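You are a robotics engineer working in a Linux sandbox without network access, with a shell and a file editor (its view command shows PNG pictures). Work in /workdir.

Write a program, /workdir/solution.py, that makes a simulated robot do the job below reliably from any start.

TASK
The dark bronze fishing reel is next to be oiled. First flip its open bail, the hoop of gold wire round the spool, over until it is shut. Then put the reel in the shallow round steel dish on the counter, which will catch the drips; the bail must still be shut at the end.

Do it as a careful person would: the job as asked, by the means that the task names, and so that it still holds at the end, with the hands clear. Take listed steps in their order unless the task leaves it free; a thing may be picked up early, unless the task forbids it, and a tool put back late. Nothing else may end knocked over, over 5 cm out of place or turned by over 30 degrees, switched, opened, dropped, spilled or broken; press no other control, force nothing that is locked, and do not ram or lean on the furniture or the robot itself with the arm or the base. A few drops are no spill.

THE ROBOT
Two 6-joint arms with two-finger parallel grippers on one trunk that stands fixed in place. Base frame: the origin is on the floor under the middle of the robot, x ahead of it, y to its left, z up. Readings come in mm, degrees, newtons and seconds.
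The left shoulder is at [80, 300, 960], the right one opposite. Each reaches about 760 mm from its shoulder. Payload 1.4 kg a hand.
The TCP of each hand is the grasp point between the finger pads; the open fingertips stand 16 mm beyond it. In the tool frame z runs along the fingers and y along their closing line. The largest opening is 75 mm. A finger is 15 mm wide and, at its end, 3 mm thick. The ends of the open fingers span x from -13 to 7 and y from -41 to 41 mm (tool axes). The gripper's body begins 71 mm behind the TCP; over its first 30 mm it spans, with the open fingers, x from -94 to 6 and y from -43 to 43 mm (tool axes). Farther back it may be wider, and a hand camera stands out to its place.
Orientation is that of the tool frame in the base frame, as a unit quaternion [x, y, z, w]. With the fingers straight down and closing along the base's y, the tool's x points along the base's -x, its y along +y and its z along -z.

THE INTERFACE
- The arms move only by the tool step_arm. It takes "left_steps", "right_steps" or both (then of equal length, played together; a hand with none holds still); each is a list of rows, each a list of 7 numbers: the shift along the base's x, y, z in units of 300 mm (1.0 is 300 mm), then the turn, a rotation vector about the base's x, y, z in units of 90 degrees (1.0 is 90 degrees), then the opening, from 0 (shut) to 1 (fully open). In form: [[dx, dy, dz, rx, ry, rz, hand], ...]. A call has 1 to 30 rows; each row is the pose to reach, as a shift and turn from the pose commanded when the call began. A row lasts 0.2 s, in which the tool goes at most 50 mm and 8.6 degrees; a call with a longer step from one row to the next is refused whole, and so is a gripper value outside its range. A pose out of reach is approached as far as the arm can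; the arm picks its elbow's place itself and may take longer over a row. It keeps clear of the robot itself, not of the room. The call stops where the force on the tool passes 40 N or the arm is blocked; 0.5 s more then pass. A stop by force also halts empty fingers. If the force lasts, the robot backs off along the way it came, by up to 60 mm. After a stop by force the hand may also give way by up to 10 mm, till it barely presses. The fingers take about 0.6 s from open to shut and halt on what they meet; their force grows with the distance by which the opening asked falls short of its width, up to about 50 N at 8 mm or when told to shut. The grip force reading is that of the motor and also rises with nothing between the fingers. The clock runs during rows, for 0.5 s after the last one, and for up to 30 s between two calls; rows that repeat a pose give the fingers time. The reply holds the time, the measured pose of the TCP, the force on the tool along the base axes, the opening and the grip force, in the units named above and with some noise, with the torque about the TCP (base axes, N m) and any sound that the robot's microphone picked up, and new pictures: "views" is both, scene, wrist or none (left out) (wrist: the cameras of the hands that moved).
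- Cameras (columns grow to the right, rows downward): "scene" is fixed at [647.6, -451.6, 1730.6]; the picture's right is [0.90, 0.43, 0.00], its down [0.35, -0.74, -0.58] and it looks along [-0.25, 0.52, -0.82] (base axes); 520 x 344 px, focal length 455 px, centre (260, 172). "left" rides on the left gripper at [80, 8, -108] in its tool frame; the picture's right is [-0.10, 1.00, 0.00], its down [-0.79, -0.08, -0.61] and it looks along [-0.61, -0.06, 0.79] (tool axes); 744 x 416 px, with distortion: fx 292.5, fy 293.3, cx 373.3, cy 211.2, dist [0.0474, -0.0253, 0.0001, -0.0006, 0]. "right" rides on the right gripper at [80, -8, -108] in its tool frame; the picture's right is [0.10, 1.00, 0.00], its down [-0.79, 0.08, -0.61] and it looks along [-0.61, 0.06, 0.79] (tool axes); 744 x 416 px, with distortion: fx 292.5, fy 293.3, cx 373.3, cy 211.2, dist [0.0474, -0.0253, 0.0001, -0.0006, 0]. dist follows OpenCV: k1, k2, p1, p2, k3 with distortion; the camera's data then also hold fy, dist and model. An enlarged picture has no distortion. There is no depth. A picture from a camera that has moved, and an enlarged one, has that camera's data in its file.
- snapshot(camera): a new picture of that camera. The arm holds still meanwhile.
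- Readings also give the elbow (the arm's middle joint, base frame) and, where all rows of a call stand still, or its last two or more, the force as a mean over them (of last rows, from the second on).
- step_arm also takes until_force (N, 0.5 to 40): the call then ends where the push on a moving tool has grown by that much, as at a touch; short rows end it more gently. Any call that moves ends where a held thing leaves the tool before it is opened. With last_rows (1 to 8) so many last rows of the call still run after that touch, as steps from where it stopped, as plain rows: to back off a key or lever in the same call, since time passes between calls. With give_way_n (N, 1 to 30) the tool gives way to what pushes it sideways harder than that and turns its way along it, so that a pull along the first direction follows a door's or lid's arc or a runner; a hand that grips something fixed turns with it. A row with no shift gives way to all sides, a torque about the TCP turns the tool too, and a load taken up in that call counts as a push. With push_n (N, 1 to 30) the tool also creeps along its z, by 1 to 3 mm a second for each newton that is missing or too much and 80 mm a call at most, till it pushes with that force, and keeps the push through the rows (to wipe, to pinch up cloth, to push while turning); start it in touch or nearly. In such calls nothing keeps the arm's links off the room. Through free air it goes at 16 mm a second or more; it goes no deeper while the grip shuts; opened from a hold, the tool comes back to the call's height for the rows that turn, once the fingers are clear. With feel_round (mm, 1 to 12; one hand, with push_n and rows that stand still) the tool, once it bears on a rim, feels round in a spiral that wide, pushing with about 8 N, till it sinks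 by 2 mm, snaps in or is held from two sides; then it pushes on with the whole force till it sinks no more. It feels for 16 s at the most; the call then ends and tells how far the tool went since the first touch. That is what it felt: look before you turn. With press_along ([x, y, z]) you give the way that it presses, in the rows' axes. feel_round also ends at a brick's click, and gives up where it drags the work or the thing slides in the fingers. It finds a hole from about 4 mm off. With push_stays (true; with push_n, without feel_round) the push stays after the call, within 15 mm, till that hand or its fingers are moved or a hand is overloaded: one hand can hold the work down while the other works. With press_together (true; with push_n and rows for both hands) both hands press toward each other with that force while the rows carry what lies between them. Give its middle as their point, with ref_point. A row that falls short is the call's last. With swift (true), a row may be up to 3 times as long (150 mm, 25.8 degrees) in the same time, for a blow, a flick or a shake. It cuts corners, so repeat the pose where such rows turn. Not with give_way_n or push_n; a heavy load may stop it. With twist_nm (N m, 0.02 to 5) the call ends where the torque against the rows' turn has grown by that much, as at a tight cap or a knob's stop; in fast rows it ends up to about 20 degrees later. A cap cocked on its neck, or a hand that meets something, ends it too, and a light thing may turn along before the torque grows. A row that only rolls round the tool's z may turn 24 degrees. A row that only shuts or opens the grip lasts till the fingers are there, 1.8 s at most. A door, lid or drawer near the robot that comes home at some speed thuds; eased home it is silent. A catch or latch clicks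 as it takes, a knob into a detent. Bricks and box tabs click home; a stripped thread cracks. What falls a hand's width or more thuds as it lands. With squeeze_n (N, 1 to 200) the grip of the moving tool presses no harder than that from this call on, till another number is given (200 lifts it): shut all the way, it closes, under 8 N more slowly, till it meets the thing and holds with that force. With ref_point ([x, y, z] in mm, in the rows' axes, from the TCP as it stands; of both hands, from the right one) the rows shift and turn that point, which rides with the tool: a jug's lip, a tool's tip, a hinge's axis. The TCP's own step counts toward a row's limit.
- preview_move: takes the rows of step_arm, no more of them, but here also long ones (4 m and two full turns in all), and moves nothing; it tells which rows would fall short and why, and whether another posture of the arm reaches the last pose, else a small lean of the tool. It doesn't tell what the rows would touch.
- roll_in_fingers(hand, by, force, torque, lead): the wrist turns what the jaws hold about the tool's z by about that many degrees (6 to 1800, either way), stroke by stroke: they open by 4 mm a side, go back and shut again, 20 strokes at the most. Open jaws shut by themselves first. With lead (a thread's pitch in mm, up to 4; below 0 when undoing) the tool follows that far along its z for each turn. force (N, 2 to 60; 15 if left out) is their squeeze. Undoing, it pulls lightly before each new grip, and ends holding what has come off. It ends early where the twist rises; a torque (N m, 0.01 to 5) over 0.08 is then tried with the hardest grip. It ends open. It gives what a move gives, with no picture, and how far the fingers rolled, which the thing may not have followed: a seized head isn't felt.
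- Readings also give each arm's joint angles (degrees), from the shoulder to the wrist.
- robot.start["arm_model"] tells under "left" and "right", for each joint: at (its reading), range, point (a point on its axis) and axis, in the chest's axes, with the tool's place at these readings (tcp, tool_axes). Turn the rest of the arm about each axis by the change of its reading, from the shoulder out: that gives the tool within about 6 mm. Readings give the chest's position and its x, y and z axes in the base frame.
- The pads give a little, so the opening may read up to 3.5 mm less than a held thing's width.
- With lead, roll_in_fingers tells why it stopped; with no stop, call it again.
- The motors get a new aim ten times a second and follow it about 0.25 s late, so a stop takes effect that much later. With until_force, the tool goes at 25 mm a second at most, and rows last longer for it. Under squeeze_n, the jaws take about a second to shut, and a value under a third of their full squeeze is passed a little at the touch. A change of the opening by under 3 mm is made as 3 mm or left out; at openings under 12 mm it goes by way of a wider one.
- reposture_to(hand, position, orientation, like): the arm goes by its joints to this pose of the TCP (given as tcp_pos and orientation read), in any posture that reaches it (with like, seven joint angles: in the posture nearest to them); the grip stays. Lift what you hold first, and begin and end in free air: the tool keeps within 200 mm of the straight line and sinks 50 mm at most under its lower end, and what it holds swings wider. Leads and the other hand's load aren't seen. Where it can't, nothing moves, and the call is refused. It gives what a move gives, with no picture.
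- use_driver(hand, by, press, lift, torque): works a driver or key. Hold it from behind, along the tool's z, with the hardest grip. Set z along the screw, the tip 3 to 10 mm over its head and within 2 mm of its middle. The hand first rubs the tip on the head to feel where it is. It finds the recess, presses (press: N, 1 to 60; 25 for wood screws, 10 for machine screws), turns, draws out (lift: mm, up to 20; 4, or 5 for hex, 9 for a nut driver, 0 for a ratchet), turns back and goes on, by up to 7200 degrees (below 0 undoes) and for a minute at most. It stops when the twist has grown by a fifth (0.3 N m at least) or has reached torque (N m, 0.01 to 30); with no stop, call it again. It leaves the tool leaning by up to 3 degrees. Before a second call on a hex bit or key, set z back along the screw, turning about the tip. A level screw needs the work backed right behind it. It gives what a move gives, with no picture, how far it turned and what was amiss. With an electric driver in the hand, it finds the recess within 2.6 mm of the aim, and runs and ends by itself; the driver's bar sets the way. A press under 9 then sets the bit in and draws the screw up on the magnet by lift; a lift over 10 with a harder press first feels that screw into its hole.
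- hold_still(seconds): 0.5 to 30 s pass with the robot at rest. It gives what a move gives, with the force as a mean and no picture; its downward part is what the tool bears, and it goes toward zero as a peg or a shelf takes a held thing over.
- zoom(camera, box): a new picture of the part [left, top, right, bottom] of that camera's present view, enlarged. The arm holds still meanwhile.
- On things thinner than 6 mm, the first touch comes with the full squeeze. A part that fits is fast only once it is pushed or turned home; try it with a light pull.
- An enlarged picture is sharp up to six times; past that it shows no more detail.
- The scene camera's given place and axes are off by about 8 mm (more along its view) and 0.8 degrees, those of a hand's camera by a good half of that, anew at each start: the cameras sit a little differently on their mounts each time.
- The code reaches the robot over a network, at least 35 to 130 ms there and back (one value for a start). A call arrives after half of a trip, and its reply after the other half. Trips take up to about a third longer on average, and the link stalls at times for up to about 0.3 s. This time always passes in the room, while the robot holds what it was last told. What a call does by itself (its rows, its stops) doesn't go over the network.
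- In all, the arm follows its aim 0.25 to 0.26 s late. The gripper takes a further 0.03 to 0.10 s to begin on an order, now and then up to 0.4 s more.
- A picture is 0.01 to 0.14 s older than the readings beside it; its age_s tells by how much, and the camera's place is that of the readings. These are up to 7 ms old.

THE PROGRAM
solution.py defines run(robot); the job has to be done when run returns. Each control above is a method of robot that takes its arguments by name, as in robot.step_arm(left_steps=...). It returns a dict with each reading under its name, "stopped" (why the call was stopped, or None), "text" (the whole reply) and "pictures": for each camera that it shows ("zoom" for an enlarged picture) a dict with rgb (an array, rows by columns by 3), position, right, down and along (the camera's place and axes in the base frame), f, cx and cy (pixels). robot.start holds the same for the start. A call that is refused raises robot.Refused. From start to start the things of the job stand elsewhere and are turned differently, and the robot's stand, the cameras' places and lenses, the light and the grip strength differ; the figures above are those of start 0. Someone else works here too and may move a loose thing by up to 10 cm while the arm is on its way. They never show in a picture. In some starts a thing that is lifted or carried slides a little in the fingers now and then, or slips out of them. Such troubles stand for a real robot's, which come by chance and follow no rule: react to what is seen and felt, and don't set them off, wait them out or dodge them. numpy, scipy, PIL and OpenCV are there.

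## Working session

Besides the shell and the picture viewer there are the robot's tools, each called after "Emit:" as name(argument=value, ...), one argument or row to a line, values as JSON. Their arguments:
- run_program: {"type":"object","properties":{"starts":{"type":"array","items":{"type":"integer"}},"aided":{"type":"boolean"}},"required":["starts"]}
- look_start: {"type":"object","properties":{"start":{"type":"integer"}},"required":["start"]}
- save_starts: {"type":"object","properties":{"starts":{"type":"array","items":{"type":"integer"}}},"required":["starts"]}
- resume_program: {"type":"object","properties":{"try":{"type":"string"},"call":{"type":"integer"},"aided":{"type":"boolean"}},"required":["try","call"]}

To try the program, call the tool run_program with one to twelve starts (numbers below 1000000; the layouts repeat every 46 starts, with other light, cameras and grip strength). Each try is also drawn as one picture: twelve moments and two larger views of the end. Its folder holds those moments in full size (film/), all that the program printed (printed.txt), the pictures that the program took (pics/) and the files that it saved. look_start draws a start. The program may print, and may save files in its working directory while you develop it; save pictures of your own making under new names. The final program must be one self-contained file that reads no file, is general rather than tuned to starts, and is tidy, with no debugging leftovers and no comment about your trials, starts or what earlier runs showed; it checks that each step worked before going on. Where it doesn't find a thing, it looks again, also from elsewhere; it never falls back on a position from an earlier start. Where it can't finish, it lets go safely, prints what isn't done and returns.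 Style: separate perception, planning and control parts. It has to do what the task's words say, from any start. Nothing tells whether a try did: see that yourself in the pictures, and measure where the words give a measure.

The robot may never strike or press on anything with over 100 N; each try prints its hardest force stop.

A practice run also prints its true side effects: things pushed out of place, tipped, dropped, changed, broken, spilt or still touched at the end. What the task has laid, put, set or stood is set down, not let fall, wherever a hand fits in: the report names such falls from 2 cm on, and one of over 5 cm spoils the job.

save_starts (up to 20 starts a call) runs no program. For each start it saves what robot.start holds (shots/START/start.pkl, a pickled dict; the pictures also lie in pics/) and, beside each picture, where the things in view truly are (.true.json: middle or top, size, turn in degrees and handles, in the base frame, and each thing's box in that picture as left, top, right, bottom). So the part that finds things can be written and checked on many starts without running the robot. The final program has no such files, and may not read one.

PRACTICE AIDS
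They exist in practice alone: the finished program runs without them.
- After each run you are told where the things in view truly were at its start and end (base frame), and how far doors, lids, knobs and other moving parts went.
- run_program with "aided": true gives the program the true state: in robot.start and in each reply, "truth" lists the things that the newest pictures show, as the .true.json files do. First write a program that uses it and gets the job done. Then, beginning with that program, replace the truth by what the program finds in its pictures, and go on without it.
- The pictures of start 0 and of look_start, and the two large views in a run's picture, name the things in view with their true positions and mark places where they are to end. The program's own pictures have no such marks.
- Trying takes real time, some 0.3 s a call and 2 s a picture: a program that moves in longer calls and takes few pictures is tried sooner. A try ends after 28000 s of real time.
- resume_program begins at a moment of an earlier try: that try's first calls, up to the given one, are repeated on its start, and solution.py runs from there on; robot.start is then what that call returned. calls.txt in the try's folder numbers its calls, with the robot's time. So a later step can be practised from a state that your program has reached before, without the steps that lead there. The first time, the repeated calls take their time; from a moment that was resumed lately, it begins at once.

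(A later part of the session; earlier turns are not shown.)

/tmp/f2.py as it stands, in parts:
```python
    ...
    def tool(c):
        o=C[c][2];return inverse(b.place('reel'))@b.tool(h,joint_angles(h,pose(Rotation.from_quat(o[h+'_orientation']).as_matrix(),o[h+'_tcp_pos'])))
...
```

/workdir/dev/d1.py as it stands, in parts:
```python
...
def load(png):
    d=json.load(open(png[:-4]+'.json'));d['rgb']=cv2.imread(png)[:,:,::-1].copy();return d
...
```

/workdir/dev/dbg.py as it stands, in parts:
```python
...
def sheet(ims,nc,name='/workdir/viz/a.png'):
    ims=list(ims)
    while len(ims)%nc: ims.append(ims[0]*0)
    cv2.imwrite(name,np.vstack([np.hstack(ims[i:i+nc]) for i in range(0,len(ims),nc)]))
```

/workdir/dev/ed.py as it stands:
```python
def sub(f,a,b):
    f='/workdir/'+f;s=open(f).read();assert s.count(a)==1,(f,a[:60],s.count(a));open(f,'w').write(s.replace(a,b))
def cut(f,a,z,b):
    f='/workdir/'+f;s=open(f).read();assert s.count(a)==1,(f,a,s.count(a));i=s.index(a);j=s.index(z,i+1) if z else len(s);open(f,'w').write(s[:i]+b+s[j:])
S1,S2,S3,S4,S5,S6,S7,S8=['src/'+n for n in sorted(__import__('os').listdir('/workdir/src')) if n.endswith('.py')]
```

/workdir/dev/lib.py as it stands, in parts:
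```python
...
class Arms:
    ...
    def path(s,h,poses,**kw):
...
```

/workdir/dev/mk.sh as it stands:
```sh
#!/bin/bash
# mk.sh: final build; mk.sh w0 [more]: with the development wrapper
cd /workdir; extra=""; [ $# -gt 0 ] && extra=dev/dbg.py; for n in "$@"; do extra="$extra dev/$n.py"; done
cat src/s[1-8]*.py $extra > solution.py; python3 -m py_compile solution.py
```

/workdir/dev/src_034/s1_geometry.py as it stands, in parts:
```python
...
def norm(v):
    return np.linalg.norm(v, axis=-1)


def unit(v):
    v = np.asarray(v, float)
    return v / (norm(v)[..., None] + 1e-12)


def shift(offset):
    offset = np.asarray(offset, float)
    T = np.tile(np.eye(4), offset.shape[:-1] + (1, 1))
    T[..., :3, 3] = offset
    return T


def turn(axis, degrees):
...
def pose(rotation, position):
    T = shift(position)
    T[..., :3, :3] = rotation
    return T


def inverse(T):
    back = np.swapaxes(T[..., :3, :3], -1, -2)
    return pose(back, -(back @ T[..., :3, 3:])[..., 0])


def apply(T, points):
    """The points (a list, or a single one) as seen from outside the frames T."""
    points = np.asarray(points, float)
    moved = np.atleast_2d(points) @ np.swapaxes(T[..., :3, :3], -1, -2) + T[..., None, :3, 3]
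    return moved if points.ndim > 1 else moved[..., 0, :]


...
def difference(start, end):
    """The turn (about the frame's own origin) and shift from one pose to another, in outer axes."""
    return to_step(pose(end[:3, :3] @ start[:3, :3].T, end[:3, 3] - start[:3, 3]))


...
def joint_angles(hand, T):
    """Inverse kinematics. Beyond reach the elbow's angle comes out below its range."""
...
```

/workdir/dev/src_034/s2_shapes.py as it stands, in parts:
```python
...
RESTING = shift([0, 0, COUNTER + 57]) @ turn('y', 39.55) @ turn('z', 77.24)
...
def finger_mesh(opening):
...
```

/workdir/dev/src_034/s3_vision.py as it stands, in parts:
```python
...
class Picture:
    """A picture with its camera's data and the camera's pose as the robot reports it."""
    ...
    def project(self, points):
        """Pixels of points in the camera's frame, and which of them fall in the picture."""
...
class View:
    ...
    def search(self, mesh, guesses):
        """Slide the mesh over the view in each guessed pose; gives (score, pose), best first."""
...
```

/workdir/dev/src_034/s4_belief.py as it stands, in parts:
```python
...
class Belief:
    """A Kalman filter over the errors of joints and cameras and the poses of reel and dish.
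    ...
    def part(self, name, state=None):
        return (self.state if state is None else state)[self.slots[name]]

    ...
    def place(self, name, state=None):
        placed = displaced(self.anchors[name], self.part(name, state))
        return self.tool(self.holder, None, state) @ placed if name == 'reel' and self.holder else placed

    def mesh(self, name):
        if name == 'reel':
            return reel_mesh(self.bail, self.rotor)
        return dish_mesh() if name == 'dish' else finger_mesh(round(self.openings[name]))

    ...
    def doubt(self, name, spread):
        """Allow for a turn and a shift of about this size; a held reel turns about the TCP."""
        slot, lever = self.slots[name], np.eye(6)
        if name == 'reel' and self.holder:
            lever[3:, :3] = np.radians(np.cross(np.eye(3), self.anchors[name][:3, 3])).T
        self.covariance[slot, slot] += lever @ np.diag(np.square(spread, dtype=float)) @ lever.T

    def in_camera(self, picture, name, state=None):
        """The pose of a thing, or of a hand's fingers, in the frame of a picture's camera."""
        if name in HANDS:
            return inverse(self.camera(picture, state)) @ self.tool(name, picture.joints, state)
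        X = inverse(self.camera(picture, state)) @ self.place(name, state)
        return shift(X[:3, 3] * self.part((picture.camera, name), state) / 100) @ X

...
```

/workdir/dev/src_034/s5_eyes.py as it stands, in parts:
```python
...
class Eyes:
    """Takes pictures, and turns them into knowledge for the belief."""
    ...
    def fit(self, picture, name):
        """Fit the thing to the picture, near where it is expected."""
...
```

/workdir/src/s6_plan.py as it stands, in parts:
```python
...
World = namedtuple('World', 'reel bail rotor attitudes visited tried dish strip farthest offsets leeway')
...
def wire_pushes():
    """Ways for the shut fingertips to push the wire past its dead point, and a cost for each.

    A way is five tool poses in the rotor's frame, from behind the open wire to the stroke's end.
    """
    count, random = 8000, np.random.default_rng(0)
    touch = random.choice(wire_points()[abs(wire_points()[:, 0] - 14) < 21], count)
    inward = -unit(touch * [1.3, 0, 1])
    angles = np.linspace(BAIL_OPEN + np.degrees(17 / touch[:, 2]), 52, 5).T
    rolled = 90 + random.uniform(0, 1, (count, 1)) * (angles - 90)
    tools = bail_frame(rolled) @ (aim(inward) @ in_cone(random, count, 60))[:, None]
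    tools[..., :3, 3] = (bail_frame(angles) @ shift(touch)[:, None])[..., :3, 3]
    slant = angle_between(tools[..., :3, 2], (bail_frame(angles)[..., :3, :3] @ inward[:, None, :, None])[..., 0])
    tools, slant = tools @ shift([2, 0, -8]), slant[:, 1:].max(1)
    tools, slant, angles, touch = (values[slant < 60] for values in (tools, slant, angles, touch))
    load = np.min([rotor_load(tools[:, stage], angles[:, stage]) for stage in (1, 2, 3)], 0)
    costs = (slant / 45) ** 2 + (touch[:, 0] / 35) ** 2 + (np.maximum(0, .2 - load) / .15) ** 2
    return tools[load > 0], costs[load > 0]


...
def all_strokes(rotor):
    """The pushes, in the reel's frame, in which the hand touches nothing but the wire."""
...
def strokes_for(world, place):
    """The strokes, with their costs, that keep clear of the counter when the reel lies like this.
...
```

View /workdir/runs/038_start346/stages.png

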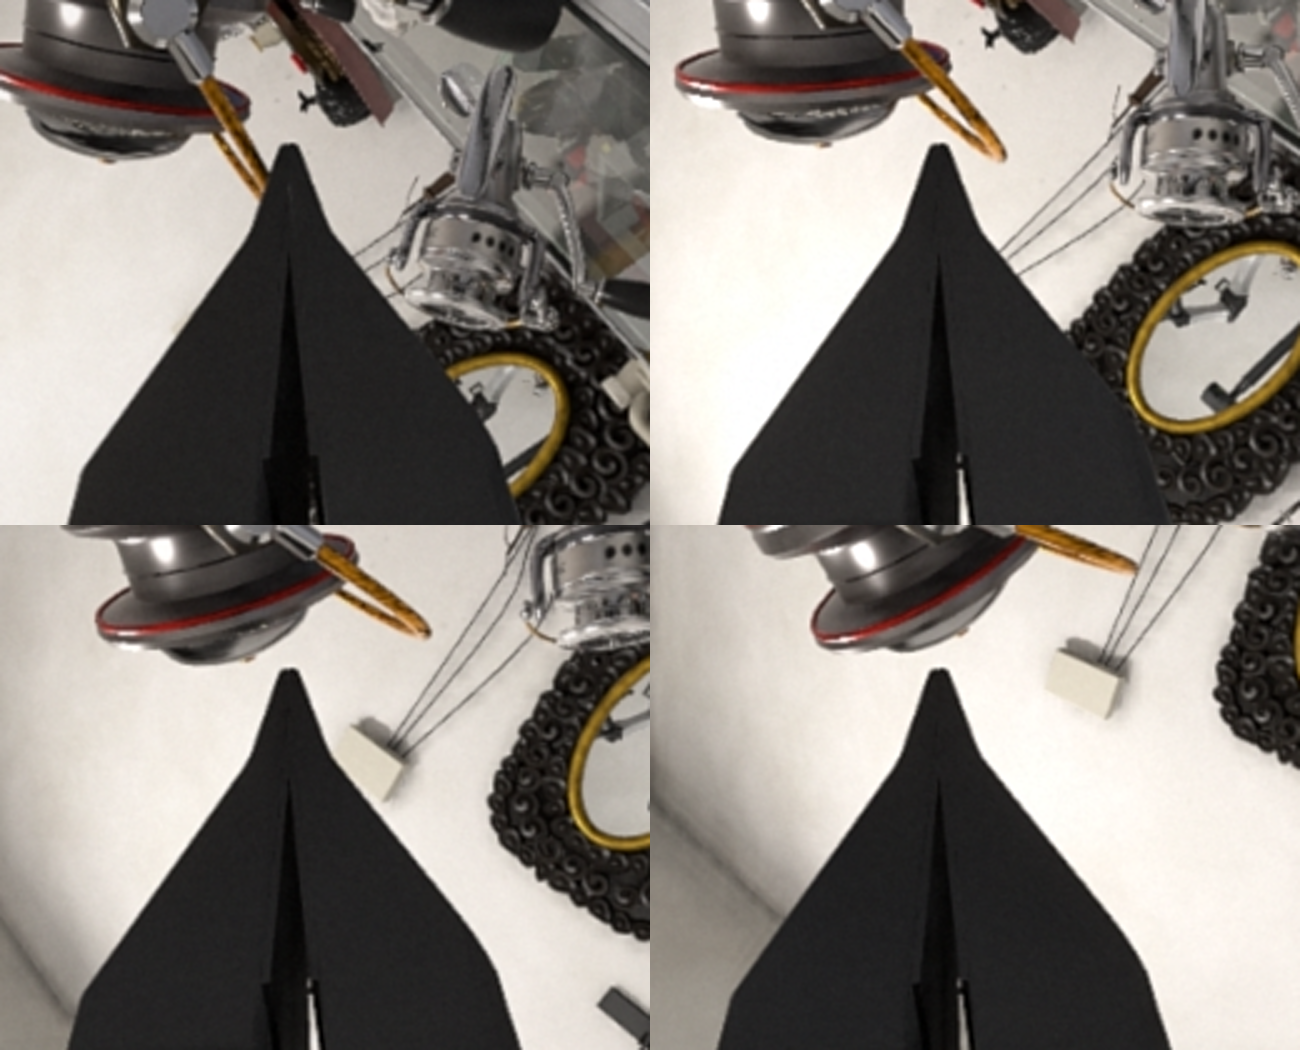

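```bash
cd /workdir; cat src/s4_belief.py; sed -n 1,60p src/s3_vision.py; ls runs/038_start346/pics; cat runs/038_start346/pics/*left.json | head -30; cat dev/dv.py
```

```text
# ======================================================================================
# Perception: what is believed about the robot's errors and the things
# ======================================================================================

# Mean and spread of each error of the readings, before anything has been seen.
ERRORS = {'scene': (np.zeros(6), [.9, .9, .9, 9, 9, 15])}
for _hand in HANDS:
    ERRORS[_hand, 'joints'] = (np.array([0, 1, -1.3, 1.8, 0, 0]), [1, .7, .7, 2, 2, 3])
    ERRORS[_hand, 'root'] = (np.zeros(3), [3, 2, 2])
    ERRORS[_hand, 'mount'] = (np.zeros(6), [.35, .35, .35, 3, 3, 5.5])
for _camera in ('scene', *HANDS):
    ERRORS[_camera, 'reel'] = (np.zeros(1), [.8])  # per cent by which a camera misjudges the distance
    ERRORS[_camera, 'dish'] = (np.zeros(1), [1.5])
PICTURE_NOISE = np.diag(np.square([.5, .5, .5, .6, .6, .6]))


class Belief:
    """A Kalman filter over the errors of joints and cameras and the poses of reel and dish.

    A thing's pose is its anchor displaced by six states. The anchor of a held reel is
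    given in the frame of the tool that holds it.
    """

    def __init__(self):
        blocks = {**ERRORS, 'reel': (np.zeros(6), np.ones(6)), 'dish': (np.zeros(6), np.ones(6))}
        ends = np.cumsum([len(mean) for mean, _ in blocks.values()])
        self.slots = {name: slice(end - len(blocks[name][0]), end) for name, end in zip(blocks, ends)}
        self.state = np.concatenate([mean for mean, _ in blocks.values()])
        self.covariance = np.diag(np.concatenate([spread for _, spread in blocks.values()]) ** 2)
        self.anchors, self.holder, self.bail, self.rotor = {}, None, BAIL_OPEN, 0
        self.joints, self.openings = {}, {}

    def saved(self):
        return copy.deepcopy(vars(self))

    def restore(self, saved):
        vars(self).update(saved)

    def part(self, name, state=None):
        return (self.state if state is None else state)[self.slots[name]]

    def tool(self, hand, joints=None, state=None):
        """Where the tool truly is when the joints read as given (or as they do now)."""
        joints = self.joints[hand] if joints is None else joints
        return (shift(self.part((hand, 'root'), state))
                @ tool_pose(hand, joints + self.part((hand, 'joints'), state)))

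    def readings_at(self, hand, T):
        """What the joints read when the tool truly is at T."""
        return joint_angles(hand, shift(-self.part((hand, 'root'))) @ T) - self.part((hand, 'joints'))

    def camera(self, picture, state=None):
        name = picture.camera
        if name == 'scene':
            return picture.reported @ to_pose(self.part('scene', state))
        return (self.tool(name, picture.joints, state) @ CAMERA_MOUNT[name]
                @ to_pose(self.part((name, 'mount'), state)))

    def place(self, name, state=None):
        placed = displaced(self.anchors[name], self.part(name, state))
        return self.tool(self.holder, None, state) @ placed if name == 'reel' and self.holder else placed

    def mesh(self, name):
        if name == 'reel':
            return reel_mesh(self.bail, self.rotor)
        return dish_mesh() if name == 'dish' else finger_mesh(round(self.openings[name]))

    def assume(self, name, T, spread, holder=None):
        """Start afresh with a thing at T, give or take a turn and a shift along the base's axes."""
        covariance = np.diag(np.square(spread, dtype=float))
        if holder:
            into_tool = inverse(self.tool(holder))
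            axes = np.kron(np.eye(2), into_tool[:3, :3])
            T, covariance = into_tool @ T, axes @ covariance @ axes.T
        if name == 'reel':
            self.holder = holder
        slot = self.slots[name]
        self.anchors[name], self.state[slot] = T, 0
        self.covariance[slot], self.covariance[:, slot] = 0, 0
        self.covariance[slot, slot] = covariance

    def doubt(self, name, spread):
        """Allow for a turn and a shift of about this size; a held reel turns about the TCP."""
        slot, lever = self.slots[name], np.eye(6)
        if name == 'reel' and self.holder:
            lever[3:, :3] = np.radians(np.cross(np.eye(3), self.anchors[name][:3, 3])).T
        self.covariance[slot, slot] += lever @ np.diag(np.square(spread, dtype=float)) @ lever.T

    def in_camera(self, picture, name, state=None):
        """The pose of a thing, or of a hand's fingers, in the frame of a picture's camera."""
        if name in HANDS:
            return inverse(self.camera(picture, state)) @ self.tool(name, picture.joints, state)
        X = inverse(self.camera(picture, state)) @ self.place(name, state)
        return shift(X[:3, 3] * self.part((picture.camera, name), state) / 100) @ X

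    def linearise(self, picture, name, state):
        X = self.in_camera(picture, name, state)
        columns = [to_step(inverse(X) @ self.in_camera(picture, name, state + nudge)) / .01
                   for nudge in np.eye(len(state)) * .01]
        jacobian = np.transpose(columns)
        return X, jacobian, jacobian @ self.covariance @ jacobian.T + PICTURE_NOISE

    def expect(self, picture, name):
        """A thing's expected pose in the camera, and the covariance of that in its own frame."""
        X, _, covariance = self.linearise(picture, name, self.state)
        return X, covariance

    def learn(self, picture, name, fit):
        state = self.state
        for _ in range(3):
            X, jacobian, before = self.linearise(picture, name, state)
            gain = self.covariance @ jacobian.T @ np.linalg.inv(before)
            state = self.state + gain @ (to_step(inverse(X) @ fit.pose) + jacobian @ (state - self.state))
        after = np.linalg.inv(np.linalg.inv(before) + fit.information)
        self.state, self.covariance = state, self.covariance - gain @ (before - after) @ gain.T


# ======================================================================================
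# Perception: fitting shapes to pictures
# ======================================================================================

Fit = namedtuple('Fit', 'pose information quality seen')


class Picture:
    """A picture with its camera's data and the camera's pose as the robot reports it."""

    def __init__(self, camera, data):
        self.camera, self.data, self.rgb = camera, data, data['rgb'].astype(np.float32)
        self.reported = shift(data['position']) @ aim(data['along'], data['right'])
        if camera in HANDS:
            self.joints = joint_angles(camera, self.reported @ inverse(CAMERA_MOUNT[camera]))

    def project(self, points):
        """Pixels of points in the camera's frame, and which of them fall in the picture."""
        data, depth = self.data, np.maximum(points[..., 2], 1e-3)
        x, y = np.clip(points[..., 0] / depth, -1.6, 1.6), np.clip(points[..., 1] / depth, -1.6, 1.6)
        if 'dist' in data:
            k1, k2, p1, p2, k3 = data['dist']
            r = x * x + y * y
            x, y = (x * k + 2 * p1 * x * y + p2 * (r + 2 * x * x),
                    y * k + p1 * (r + 2 * y * y) + 2 * p2 * x * y)
        u, v = x * data['f'] + data['cx'] - .5, y * data.get('fy', data['f']) + data['cy'] - .5
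        height, width = self.rgb.shape[:2]
        inside = (u >= 1) & (v >= 1) & (u <= width - 2) & (v <= height - 2) & (points[..., 2] > 0)
        return np.stack([u, v], -1).astype(np.float32), inside

    def sample(self, points, blur=0.):
        """The colours at a grid of points in the camera's frame, and which of them are seen."""
        pixels, inside = self.project(points)
        rgb = cv2.GaussianBlur(self.rgb, (0, 0), blur) if blur > .5 else self.rgb
        return cv2.remap(rgb, pixels, None, cv2.INTER_LINEAR, borderMode=cv2.BORDER_REPLICATE), inside


def tones_of(rgb, valid):
    """Brightness and colour measured against the picture's pale background, as in TONES."""
    brightness = rgb.mean(2)
    level = np.percentile(brightness[valid], 70) + 1e-3
    pale = valid & (brightness >= .8 * level - 1e-3) & (brightness < max(250, level + 1))
    white = np.median(rgb[pale], 0) + 1e-3
    rgb = rgb / (white / white.mean() * level)
    colour = np.log(rgb + .2)
    return np.dstack([np.log(rgb + .12).mean(2) - .11, -2.5 * np.diff(colour)]).astype(np.float32)


def gradients(image, blur):
    image = cv2.GaussianBlur(image, (0, 0), blur)
    return cv2.Sobel(image, -1, 1, 0, scale=1 / 8), cv2.Sobel(image, -1, 0, 1, scale=1 / 8)


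def edge_channels(tones, faint):
    """Edges by direction, with and without their sign; those below `faint` count less."""
    gx, gy = gradients(tones, .8)
    gain = 1 / np.sqrt((gx * gx + gy * gy).sum(2, keepdims=True) + faint ** 2)
029_left.json
029_left.png
030_left.json
030_left.png
031_left.json
031_left.png
032_left.json
032_left.png
{"position": [449.8, 341.5, 968.9], "right": [0.3685, 0.459, -0.8084], "down": [0.3356, 0.7453, 0.5761], "along": [0.867, -0.4836, 0.1206], "f": 292.5, "cx": 373.3, "cy": 211.2, "fy": 293.3, "dist": [0.0474, -0.0253, 0.0001, -0.0006, 0], "model": "radial", "age_s": 0.037}{"position": [446.5, 340.1, 968.0], "right": [0.5047, 0.5654, -0.6525], "down": [0.1796, 0.6705, 0.7199], "along": [0.8445, -0.4804, 0.2368], "f": 292.5, "cx": 373.3, "cy": 211.2, "fy": 293.3, "dist": [0.0474, -0.0253, 0.0001, -0.0006, 0], "model": "radial", "age_s": 0.048}{"position": [440.7, 334.3, 963.7], "right": [0.5978, 0.6509, -0.4681], "down": [0.0031, 0.582, 0.8132], "along": [0.8016, -0.4875, 0.346], "f": 292.5, "cx": 373.3, "cy": 211.2, "fy": 293.3, "dist": [0.0474, -0.0253, 0.0001, -0.0006, 0], "model": "radial", "age_s": 0.049}{"position": [435.1, 330.2, 955.4], "right": [0.6514, 0.7151, -0.2536], "down": [-0.1881, 0.476, 0.8592], "along": [0.7351, -0.5118, 0.4445], "f": 292.5, "cx": 373.3, "cy": 211.2, "fy": 293.3, "dist": [0.0474, -0.0253, 0.0001, -0.0006, 0], "model": "radial", "age_s": 0.05}import sys,glob,pickle,json,time,os
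_src=''.join(open(f).read() for f in sorted(glob.glob('/workdir/src/s*.py')))
exec(compile(_src,'src','exec'))
exec(open('/workdir/dev/dbg.py').read())
```

```bash
cd /workdir; export OMP_NUM_THREADS=1; cat > /tmp/f3.py <<'E'
exec(open('/workdir/dev/dv.py').read())
L=pickle.load(open('runs/037_start346/log.pkl','rb'))
print([(i,l[0],l[2]) for i,l in enumerate(L[:9])])
ims=[]
class R: start={'pictures':{'scene':L[0][1]}}
for f in sorted(glob.glob('runs/038_start346/pics/*left.json')):
    b=Belief();b.__dict__.update(copy.deepcopy(L[6][3]));b.rotor=-2
    d=json.load(open(f));d['rgb']=cv2.imread(f[:-4]+'png')[:,:,::-1];p=Picture('left',d);b.joints['left']=p.joints;b.openings['left']=0
    e=Eyes(R,b);X=b.in_camera(p,'reel');K=3
    o=cv2.resize(d['rgb'][40:280,240:500,::-1],None,fx=K,fy=K,interpolation=cv2.INTER_CUBIC)
    def dots(P,c):
        for u in (p.project(P)[0]+.5-[240,40])*K-.5: cv2.circle(o,tuple(np.round(u).astype(int)),1,c,-1)
    m=b.mesh('reel');dots(apply(X,m.points[np.isin(m.names,['wire'])][::8]),(0,255,0));dots(apply(X,np.array([[28.5*np.cos(a),28.5*np.sin(a),48] for a in np.arange(0,6.3,.1)])),(0,255,0))
    dots(apply(b.in_camera(p,'left'),finger_mesh(0).points),(255,128,0))
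    T0=inverse(b.place('reel'))@b.tool('left')
    b.doubt('reel',(2,2,2,6,6,6));fit,v=e.fit(p,'reel');T1=inverse(fit.pose)@b.in_camera(p,'left')
    print('q',fit.quality,fit.seen,'tool in reel: believed',T0[:3,3],'fitted',T1[:3,3],'diff',difference(T0,T1),'in tool',(inverse(T0)@T1)[:3,3])
    dots(apply(fit.pose,m.points[np.isin(m.names,['wire'])][::8]),(0,0,255))
    ims.append(o)
sheet(ims,2)
print({k:b.part(k) for k in b.slots})
E
python3 /tmp/f3.py
```

```text
[(0, 'scene', 'reel'), (1, 'scene', 'dish'), (2, 'left', 'left'), (3, 'left', 'reel'), (4, 'left', 'left'), (5, 'left', 'reel'), (6, 'scene', 'reel'), (7, 'scene', 'reel'), (8, 'scene', 'dish')]
q 0.4579129252620579 763.148586146364 tool in reel: believed [ 41.1 -26.3  59.4] fitted [ 44.  -26.1  59.3] diff [ 0.3 -0.1  0.2  3.   0.2 -0.1] in tool [ 0.8  0.9 -2.7]
q 0.4516792103858795 716.9514457494095 tool in reel: believed [ 41.4 -13.2  68.9] fitted [ 42.8 -12.5  68.6] diff [ 0.3 -0.3  0.   1.4  0.7 -0.3] in tool [ 0.7 -0.2 -1.4]
q 0.46010867518794046 716.3503549152581 tool in reel: believed [40.1  3.2 70.3] fitted [40.7  4.8 68.8] diff [ 0.3 -0.2 -0.2  0.6  1.6 -1.5] in tool [ 1.4 -1.5 -0.9]
q 0.45799424578467024 652.058797791405 tool in reel: believed [40.4 18.6 65.7] fitted [41.2 20.8 64.2] diff [-0.1 -0.2 -0.4  0.8  2.1 -1.4] in tool [ 0.8 -2.1 -1.5]
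{'scene': array([-0.5, -0.3, -0.4, -8.9,  2. , -0.6]), ('left', 'joints'): array([ 0. ,  0.7, -1.5,  1. , -1.1,  3.4]), ('left', 'root'): array([-1.2,  0.3,  0.3]), ('left', 'mount'): array([-0.1, -0.1,  0. , -0.9,  0.6,  3.7]), ('right', 'joints'): array([ 0. ,  1. , -1.3,  1.8,  0. ,  0. ]), ('right', 'root'): array([0., 0., 0.]), ('right', 'mount'): array([0., 0., 0., 0., 0., 0.]), ('scene', 'reel'): array([0.5]), ('scene', 'dish'): array([-1.7]), ('left', 'reel'): array([0.]), ('left', 'dish'): array([0.]), ('right', 'reel'): array([0.]), ('right', 'dish'): array([0.]), 'reel': array([ 0.4,  0.2, -4.1, 12.6, -4.5, -0.1]), 'dish': array([-0. , -0. ,  0. , 18.5, -0.7,  0. ])}
```

View /workdir/viz/a.png

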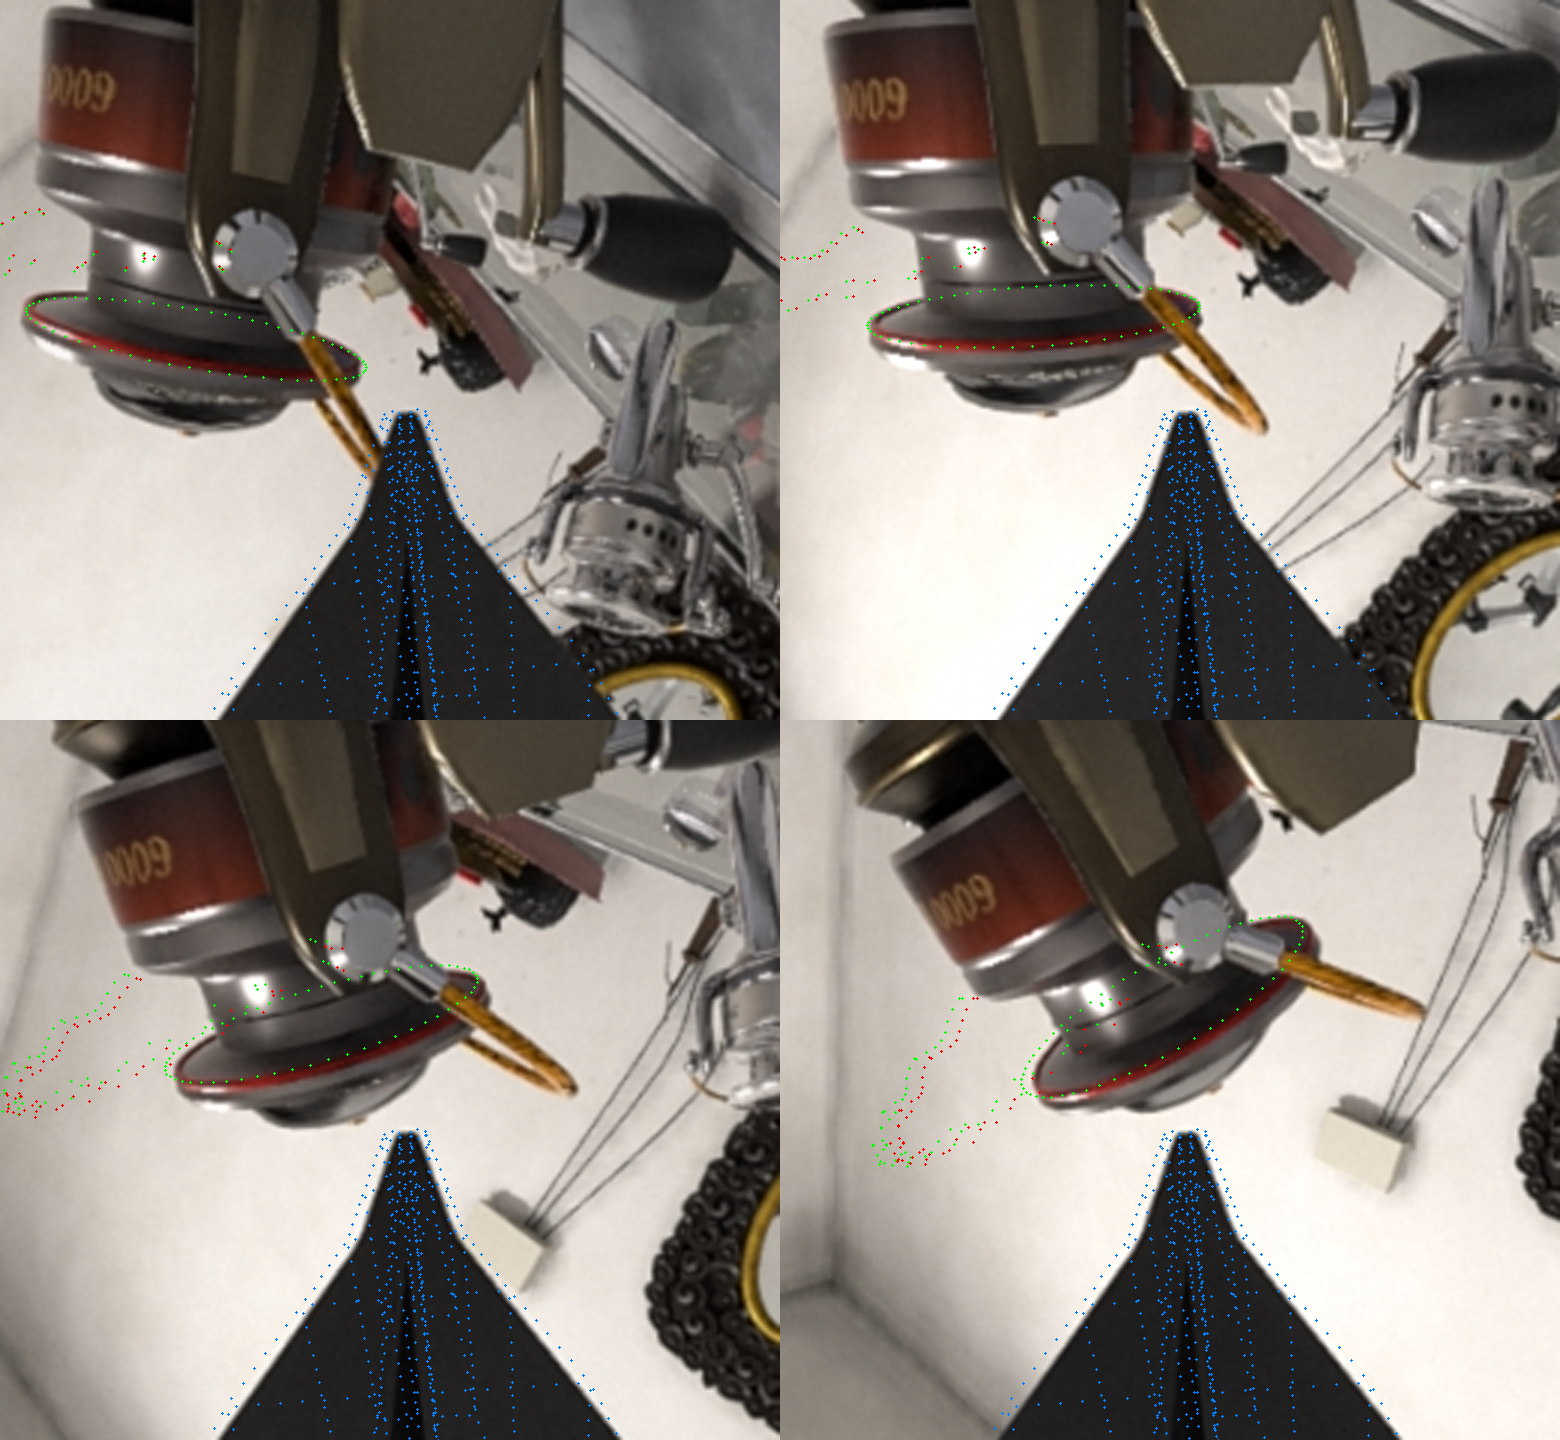

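```bash
cd /workdir; export OMP_NUM_THREADS=1; cat > /tmp/f4.py <<'E'
__name__='x'
exec(open('/tmp/f1.py').read())
np.set_printoptions(precision=1,suppress=True,linewidth=200)
TIP=np.array([(x,y,16.8) for x in (-7.8,3.9) for y in (-3.2,3.2)])
def inside(T):
    P=apply(T,TIP)-[0,0,29.7];Q=np.stack([P[:,0],0*P[:,0],np.hypot(P[:,1],P[:,2])],-1)
    d=norm(Q[:,None]-WP);k=d.argmin(1);return d.min(1)*np.sign(norm(WP[k])-norm(Q))
seen={}
for d in sorted(glob.glob('runs/0[23][0-9]_start*')):
    if int(d[5:8])<26 or not os.path.exists(d+'/notes.txt') or d[5:8] in('036','038'): continue
    N=open(d+'/notes.txt').read().split('\n');L=None
    for k,n in enumerate(N):
        if ' flip ' not in n: continue
        L=L or pickle.load(open(d+'/log.pkl','rb'));C=pickle.load(open(d+'/calls.pkl','rb'));tag=n.split()[3];h={'l':'left','r':'right'}[tag[1]]
        bo=next((j for j in range(k,len(N)) if 'back_out' in N[j]),None);c=int(N[bo].split()[0][1:])
        if any('SETBACK' in x for x in N[k:bo]): continue
        i=max(int(re.search(r'#(\d+)',x).group(1)) for x in N[k:bo] if '#' in x)
        b=Belief();b.__dict__.update(copy.deepcopy(L[i+1][3]));b0=L[i][3]
        def tool(c):
            o=C[c][2];return inverse(b.place('reel'))@b.tool(h,joint_angles(h,pose(Rotation.from_quat(o[h+'_orientation']).as_matrix(),o[h+'_tcp_pos'])))
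        S,cs=all_strokes(4*round(b0['rotor']/4));T1,T0=tool(c),tool(c-(4 if d[5:8]=='037' else 1))
        w=np.argmin([norm(difference(s[0],T0))+norm(difference(s[-1],T1)) for s in S]);st=turn('z',4*round(b0['rotor']/4))@S[w]
        ok='bail 0' in next(x for x in N[bo:] if 'bail' in x)
        t=apply(st[1],[-2,0,8])-[0,0,29.7]
        key=(round(t[0]),round(np.hypot(t[1],t[2])),tuple(inside(st[1]).round(1)),tuple(inside(st[3]).round(1)),round(cs[w],1))
        seen.setdefault(key,[]).append(tag+('' if ok else 'FAIL'))
for k in sorted(seen): print('x',k[0],'r',k[1],'in1',np.array(k[2]),'in3',np.array(k[3]),'cost',k[4],len(seen[k]),sorted(set(seen[k])),sum('FAIL' in s for s in seen[k]))
E
python3 /tmp/f4.py
```

```text
x -3 r 57 in1 [-3.1  1.2  4.2  8.9] in3 [-3.2 -0.9  6.   9.3] cost 4.3 2 ['Fl(-72,12)'] 0
x -1 r 57 in1 [ 1.4  2.3  9.1 10.7] in3 [ 1.4  0.9 10.2  9.7] cost 1.5 1 ['Fr(-50,1)'] 0
x 1 r 56 in1 [ 2.6  3.6  9.8 10.9] in3 [ 2.8 -0.8 10.7  7.4] cost 2.2 3 ['Fr(-40,11)'] 0
x 1 r 56 in1 [ 2.6  3.6  9.8 10.9] in3 [ 2.8 -0.8 10.7  7.4] cost 2.3 2 ['Fr(-45,15)', 'Fr(-48,17)'] 0
x 3 r 56 in1 [ 6.4  7.4  9.3 10.2] in3 [ 6.4  2.9 10.5  6.6] cost 1.9 1 ['Fr(-16,17)'] 0
x 3 r 56 in1 [ 6.4  7.4  9.3 10.2] in3 [ 6.4  2.9 10.5  6.6] cost 2.0 4 ['Fr(-14,17)'] 0
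x 3 r 56 in1 [9.  7.5 9.3 7.7] in3 [8.4 9.2 8.  8.7] cost 0.2 9 ['Fl(-2,13)', 'Fr(-2,13)'] 0
x 3 r 56 in1 [9.  7.5 9.3 7.7] in3 [8.4 9.2 8.  8.7] cost 0.3 1 ['Fl(0,13)'] 0
x 5 r 56 in1 [9.  8.  9.  7.9] in3 [7.1 9.9 5.8 8.3] cost 1.0 3 ['Fr(-10,14)', 'Fr(-14,15)', 'Fr(-7,13)'] 0
x 5 r 56 in1 [10.3 10.4  4.2  4.2] in3 [ 7.  10.7  1.6  4.6] cost 1.5 1 ['Fr(-43,14)'] 0
x 5 r 56 in1 [10.3 10.4  4.2  4.2] in3 [ 7.  10.7  1.6  4.6] cost 1.6 1 ['Fr(-38,11)'] 0
x 7 r 56 in1 [ 7.5 10.3  4.6  7.5] in3 [9.8 9.6 6.9 6.7] cost 1.0 1 ['Fr(19,23)'] 0
x 7 r 56 in1 [ 7.7  4.9 10.2  7.4] in3 [ 7.3  6.2 10.1  9. ] cost 0.8 2 ['Fl(17,17)'] 0
x 7 r 56 in1 [7.7 9.6 6.4 8.3] in3 [9.1 7.7 8.6 7. ] cost 0.8 4 ['Fr(9,18)'] 0
x 9 r 55 in1 [ 1.4  2.6  9.3 11. ] in3 [ 1.5  0.8 10.7  9.6] cost 1.5 3 ['Fr(-35,7)'] 0
x 9 r 55 in1 [ 4.7  6.8  7.8 10. ] in3 [ 6.5  4.1 10.1  7.5] cost 1.4 2 ['Fr(-5,27)'] 0
x 9 r 55 in1 [ 5.8  3.8 10.8  8.8] in3 [ 4.1  5.7  9.2 10.8] cost 0.9 3 ['Fl(30,13)', 'Fr(30,13)'] 0
x 9 r 55 in1 [6.1 7.  8.6 9.5] in3 [ 6.3  4.1 10.2  7.7] cost 1.2 1 ['Fr(-5,10)'] 0
x 9 r 55 in1 [9.  5.7 8.1 5.1] in3 [7.9 8.9 6.9 7.8] cost 1.3 1 ['Fr(7,33)'] 0
x 13 r 54 in1 [-1.3  1.1  7.8 10.3] in3 [-1.2 -1.2  9.5  9.4] cost 1.9 5 ['Fr(-41,11)'] 0
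x 16 r 53 in1 [ 2.5  0.7 11.   8.4] in3 [ 1.9  1.3 10.7 10.1] cost 1.7 3 ['Fl(58,4)'] 0
x 16 r 53 in1 [ 3.8  4.7  9.7 10.9] in3 [7.4 8.5 7.9 9.2] cost 1.4 2 ['Fl(33,24)'] 0
x 16 r 53 in1 [ 6.6  5.7 10.3  9.1] in3 [ 6.3  7.2  9.2 10. ] cost 0.5 1 ['Fl(19,2)'] 0
x 16 r 53 in1 [ 6.6  5.7 10.3  9.1] in3 [ 6.3  7.2  9.2 10. ] cost 0.6 5 ['Fl(28,5)', 'Fr(28,5)'] 0
x 18 r 52 in1 [ 6.1  4.3 10.8  8.9] in3 [ 5.4  7.4  8.6 10.5] cost 1.3 3 ['Fl(40,15)'] 0
x 20 r 51 in1 [ 5.7  6.4  9.8 10.2] in3 [9.2 8.4 8.1 7.4] cost 1.1 1 ['Fl(-31,22)'] 0
x 25 r 48 in1 [ 3.8  3.1 10.6  9.5] in3 [ 3.7  4.9  9.4 10.3] cost 1.2 1 ['Fl(56,6)'] 0
x 25 r 48 in1 [ 3.9  1.  10.6  7.1] in3 [4.3 4.7 9.9 9.9] cost 2.4 1 ['Fl(63,21)'] 0
x 25 r 48 in1 [ 5.   3.1 10.5  8.4] in3 [ 4.7  4.3 10.1  9.4] cost 1.3 6 ['Fl(49,6)'] 0
x 27 r 47 in1 [ 2.7  1.  11.1  8.7] in3 [ 1.8  1.8 10.4 10.6] cost 1.9 2 ['Fl(71,1)'] 0
x 27 r 47 in1 [ 4.1  1.4 10.9  7.9] in3 [ 3.7  2.6 10.8  9.5] cost 1.9 2 ['Fl(63,9)'] 0
x 30 r 44 in1 [ 1.3 -1.4 10.6  7.5] in3 [ 1.2  1.2 10.7  9.7] cost 3.5 4 ['Fl(83,9)', 'Fl(86,11)'] 0
x 30 r 44 in1 [ 2.3  3.3  9.9 11. ] in3 [7.  8.1 8.6 9.6] cost 2.8 4 ['Fl(62,27)', 'Fl(62,27)FAIL'] 2
x 30 r 44 in1 [ 6.   2.6 10.6  7. ] in3 [ 5.9  5.1 10.6  9.4] cost 2.1 2 ['Fl(48,7)', 'Fl(50,9)'] 0
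x 31 r 42 in1 [ 1.8  3.6  9.  11.1] in3 [6.7 8.5 8.3 9.6] cost 2.8 2 ['Fl(67,27)'] 0
x 32 r 41 in1 [ 1.6 -0.8 10.5  8.5] in3 [ 2.5  2.7 10.  10.8] cost 3.5 3 ['Fl(83,11)', 'Fl(86,14)'] 0
x 32 r 41 in1 [ 4.9  1.5 10.6  6.7] in3 [ 4.8  2.5 11.1  8.5] cost 2.6 9 ['Fl(74,14)', 'Fl(74,14)FAIL'] 6
x 32 r 41 in1 [ 6.1  2.5 10.4  6.4] in3 [ 5.6  3.4 11.1  8.6] cost 2.5 1 ['Fl(71,11)'] 0
```

```bash
cd /workdir; cat > /tmp/mkrep.py <<'E'
import pickle,sys,numpy as np
from scipy.spatial.transform import Rotation
C=pickle.load(open('/workdir/runs/037_start346/calls.pkl','rb'))
calls=[C[i][1] for i in range(23,27)]
z=Rotation.from_quat(C[22][2]['left_orientation']).as_matrix()[:,2]*float(sys.argv[1])/300
g=calls[0]['left_steps'][0][6]
calls=[{'left_steps':[[*map(float,z),0,0,0,g]]}]+calls
src=f'''
CALLS={calls!r}
def run(robot):
    for kw in CALLS:
        o=robot.step_arm(**kw,views='wrist')
        print(o['t'],o['left_tcp_pos'],[(x['name'][12:],x['now']) for x in o['truth'] if 'now' in x and 'bronze' in x['name']])
'''
open('/workdir/solution.py','w').write(src)
E
python3 /tmp/mkrep.py 4
```

```text
(no output)
```

Emit:
resume_program(
  try="037_start346",
  call=22,
  aided=true,
)

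```text
start 346: the program ran to its end; ended at 88 s after 5 calls; force stops 0; side effects: none; picture: runs/039_start346/film.png
truly, at the start (base frame, mm): bronze reel bail middle [581.0, 207.0, 987.0], turned to 118.0 degrees (shut 0.0, open 118.0); bronze reel middle [513.0, 232.0, 949.0], turned -156.0 degrees; parts dish middle [460.0, -247.0, 911.0], turned 173.0 degrees; bronze reel rotor middle [540.0, 204.0, 960.0], turned to -1.7 degrees (shut 0.0, open 360.0); bronze reel spool middle [553.0, 214.0, 980.0], turned -156.0 degrees; bronze reel drag knob middle [567.0, 226.0, 1002.0], turned -156.0 degrees; bronze reel crank middle [562.0, 212.0, 917.0], turned to -0.3 degrees (shut 0.0, open 360.0); bronze reel grip middle [612.0, 234.0, 917.0], turned to 1.9 degrees (shut 0.0, open 360.0)
truly, at the end (base frame, mm): bronze reel bail middle [550.0, 193.0, 1000.0], turned to -0.0 degrees (shut 0.0, open 118.0); bronze reel middle [510.0, 232.0, 949.0], turned -153.0 degrees; parts dish middle [460.0, -247.0, 911.0], turned 173.0 degrees; bronze reel drag knob middle [563.0, 229.0, 1002.0], turned -153.0 degrees; bronze reel spool middle [550.0, 216.0, 980.0], turned -153.0 degrees; bronze reel rotor middle [538.0, 205.0, 960.0], turned to -2.0 degrees (shut 0.0, open 360.0); bronze reel crank middle [559.0, 214.0, 917.0], turned to -0.4 degrees (shut 0.0, open 360.0); bronze reel grip middle [608.0, 239.0, 917.0], turned to 25.1 degrees (shut 0.0, open 360.0); small silver reel spool middle [772.0, 231.0, 962.0], turned -103.0 degrees; small silver reel rotor middle [773.0, 218.0, 946.0], turned to -0.0 degrees (shut 0.0, open 360.0); small silver reel middle [744.0, 214.0, 938.0], turned -103.0 degrees; small silver reel bail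 middle [791.0, 243.0, 959.0], turned to -0.0 degrees (shut 0.0, open 118.0); small silver reel crank middle [778.0, 235.0, 913.0], turned to -0.0 degrees (shut 0.0, open 360.0); small silver reel grip middle [787.0, 277.0, 913.0], turned to 0.0 degrees (shut 0.0, open 360.0); small silver reel drag knob middle [807.0, 135.0, 906.0], turned -90.0 degrees; torn tissue scrap middle [782.0, 71.0, 906.0], its own corners [[754.0, 58.0, 902.0], [789.0, 45.0, 900.0], [798.0, 76.0, 902.0], [779.0, 98.0, 900.0]], 64% lying open
truly, parts that move: bronze reel bail turns from 0 (shut) to 118 (open) degrees: 118 at the start, -0 to 118 on the way, -0 at the end; bronze reel rotor turns from 0 (shut) to 360 (open) degrees: -1.7 at the start, -4.3 to -1.7 on the way, -2 at the end; bronze reel crank turns from 0 (shut) to 360 (open) degrees: -0.3 at the start, -0.8 to -0.3 on the way, -0.4 at the end; bronze reel grip turns from 0 (shut) to 360 (open) degrees: 1.9 at the start, 1.7 to 25.1 on the way, 25.1 at the end; small silver reel rotor turns from 0 (shut) to 360 (open) degrees: -0 at the start, -0 to -0 on the way, -0 at the end; small silver reel crank turns from 0 (shut) to 360 (open) degrees: -0 at the start, -0 to -0 on the way, -0 at the end; small silver reel grip turns from 0 (shut) to 360 (open) degrees: 0 at the start, 0 to 0 on the way, 0 at the end; small silver reel bail turns from 0 (shut) to 118 (open) degrees: -0 at the start, -0 to -0 on the way, -0 at the end
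81.0 [569.0, 269.0, 968.8] [('bail', 118.0), ('rotor', -1.7), ('grip', 1.9), ('crank', -0.3)]
82.6 [567.1, 270.5, 981.3] [('bail', 118.0), ('rotor', -3.7), ('crank', -0.7), ('grip', 1.7)]
84.1 [561.9, 269.9, 993.8] [('bail', 102.2), ('rotor', -4.3), ('crank', -0.8), ('grip', 9.8)]
85.7 [550.4, 265.7, 1006.5] [('bail', 78.8), ('rotor', -4.1), ('crank', -0.8), ('grip', 20.4)]
87.3 [535.1, 256.1, 1011.6] [('bail', -0.0), ('rotor', -2.0), ('crank', -0.4), ('grip', 25.1)]
```

```bash
cd /workdir; export OMP_NUM_THREADS=1; cat > /tmp/f5.py <<'E'
exec(open('/workdir/dev/dv.py').read())
w=World(*[None]*11)._replace(rotor=0,tried=[])
S,c=strokes_for(w,RESTING);d=-(RESTING@S[:,0])[:,:3,2];hd=np.degrees(np.arctan2(d[:,1],d[:,0]))
print(len(S));print([(a,int(((hd>=a)&(hd<a+15)).sum()),round(float(c[(hd>=a)&(hd<a+15)].min(initial=99)),1)) for a in range(-90,106,15)])
E
python3 /tmp/f5.py; python3 - <<'E'
exec(open('dev/ed.py').read())
sub(S6,'''    A way is five tool poses in the rotor's frame, from behind the open wire to the stroke's end.
    """''','''    A way is five tool poses in the rotor's frame, from behind the open wire to the stroke's end.
    At the hoop's side the lever is short and the reel gives way more, so the fingers go in deeper.
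    """''')
sub(S6,'''    inward = -unit(touch * [1.3, 0, 1])
''','''    inward, aside = -unit(touch * [1.3, 0, 1]), (touch[:, 0] / 35) ** 2
''')
sub(S6,'''    tools, slant = tools @ shift([2, 0, -8]), slant[:, 1:].max(1)
    tools, slant, angles, touch = (values[slant < 60] for values in (tools, slant, angles, touch))
''','''    tools, slant = tools @ shift([2, 0, -8] + aside[:, None, None] * [0, 0, 5]), slant[:, 1:].max(1)
    tools, slant, angles, aside = (values[slant < 60] for values in (tools, slant, angles, aside))
''')
sub(S6,'(slant / 45) ** 2 + (touch[:, 0] / 35) ** 2 +','(slant / 45) ** 2 + aside +')
E
python3 /tmp/f5.py; dev/mk.sh w0; cat dev/p3.py; nproc
```

```text
691
[(-90, 0, 99.0), (-75, 2, 3.3), (-60, 15, 1.5), (-45, 32, 1.4), (-30, 76, 0.5), (-15, 120, 0.2), (0, 105, 0.6), (15, 133, 0.6), (30, 107, 0.9), (45, 76, 1.3), (60, 22, 1.8), (75, 3, 3.5), (90, 0, 99.0), (105, 0, 99.0)]
616
[(-90, 0, 99.0), (-75, 2, 3.3), (-60, 14, 1.5), (-45, 29, 1.5), (-30, 69, 0.5), (-15, 113, 0.2), (0, 96, 0.6), (15, 117, 0.6), (30, 87, 1.0), (45, 65, 1.3), (60, 21, 1.9), (75, 3, 3.6), (90, 0, 99.0), (105, 0, 99.0)]
exec(open('/workdir/dev/p1.py').read().split("if __name__")[0])
def rest_at(T,att,rng,s=1):
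    return shift([*(T[:2,3]+rng.normal(0,4*s,2)),0])@turn('z',heading(T[:3,2])-heading(att[:3,2])+rng.normal(0,2.5*s))@att
def trial(s,seed,mode):
    rng=np.random.default_rng([s,seed]);w=world(s)
    w=w._replace(offsets={h:rng.normal(*ERRORS[h,'joints']) for h in HANDS},reel=rest_at(w.reel,RESTING,rng))
    tag=''
    if 'm' in mode:
        while True:
            d=rng.uniform(-100,100,2)
            if 40<norm(d)<100 and w.reel[0,3]+d[0]>w.strip[0]+40 and w.reel[0,3]+d[0]<w.strip[1]+30 and norm(w.reel[:2,3]+d-w.dish[:2,3])>140: break
        w=w._replace(reel=shift([*d,0])@w.reel)
    if 'r' in mode: w=w._replace(rotor=int(rng.uniform(-180,180)))
    if 't' in mode:
        att=TOPPLED[rng.integers(len(TOPPLED))];p=[np.clip(w.reel[0,3]-50,w.strip[0]+70,w.strip[1]-20),w.reel[1,3],0]
        att=raised(att,-gap_to_counter(apply(att,np.concatenate([c for n,c in reel_mesh(0,w.rotor).tubes if n not in('bail','wire')])),0))
        w=w._replace(reel=shift(p)@turn('z',rng.uniform(0,360))@att,attitudes=[RESTING,att],bail=int(rng.choice([0,118])));tag='roll%d b%d '%(heading(-att[2,:3]),w.bail)
    w=w._replace(farthest=max(w.farthest,apply(w.reel,reel_mesh(118,0).corners)[:,0].max()))
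    out=['%d: %d,%d,%d r%d %s'%(s,*w.reel[:2,3],heading(w.reel[:3,2]),w.rotor,tag)];setbacks=0;n=0
    while n<9:
        c,st=Planner(w._replace(leeway=min(5,2+setbacks)),setbacks).next_step()
        if st is None or not np.isfinite(c):
            out.append('none');setbacks+=1
            if setbacks>2: break
            continue
        n+=1;out.append(describe(w,st).split('->')[0])
        if isinstance(st,Flip): w=w._replace(bail=0);continue
        tool=raised(w.reel@st.grasp.pose,30);held=w._replace(reel=tool@to_pose(rng.normal(0,[2.5,2.5,2.5,2,1,2]))@inverse(st.grasp.pose),leeway=5)
        carry=Planner(held,setbacks).carry_in_hand(st.hand,tool,st.grasp)
        if carry is None: out.append('putdown');setbacks+=1;continue
        if carry.into_dish: return True,n,setbacks,' '.join(out)
        up=angle_between(carry.target[2,:3],RESTING[2,:3])<5
        w=w._replace(visited=w.visited+[carry.target],reel=rest_at(carry.target,RESTING if up else w.attitudes[1],rng),attitudes=[RESTING] if up else w.attitudes);out[-1]+='>%d,%d,%d'%(*w.reel[:2,3],heading(w.reel[:3,2]))
    return False,n,setbacks,' '.join(out)
if __name__=='__main__':
    from multiprocessing import Pool
    all_strokes(0);all_grasps(0,0);all_grasps(118,0)
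    jobs=[(s,k,sys.argv[3] if len(sys.argv)>3 else '') for s in eval(sys.argv[1]) for k in eval(sys.argv[2])]
    with Pool(2) as p: res=p.starmap(trial,jobs,1)
    for r in res:
        if not r[0] or r[2] or r[1]>3 or len(sys.argv)>4: print('OK ' if r[0] else 'BAD',r[3][:190])
    print(sum(r[0] for r in res),'of',len(res),'steps',np.mean([r[1] for r in res]),'setbacks',sum(r[2] for r in res))
1
```

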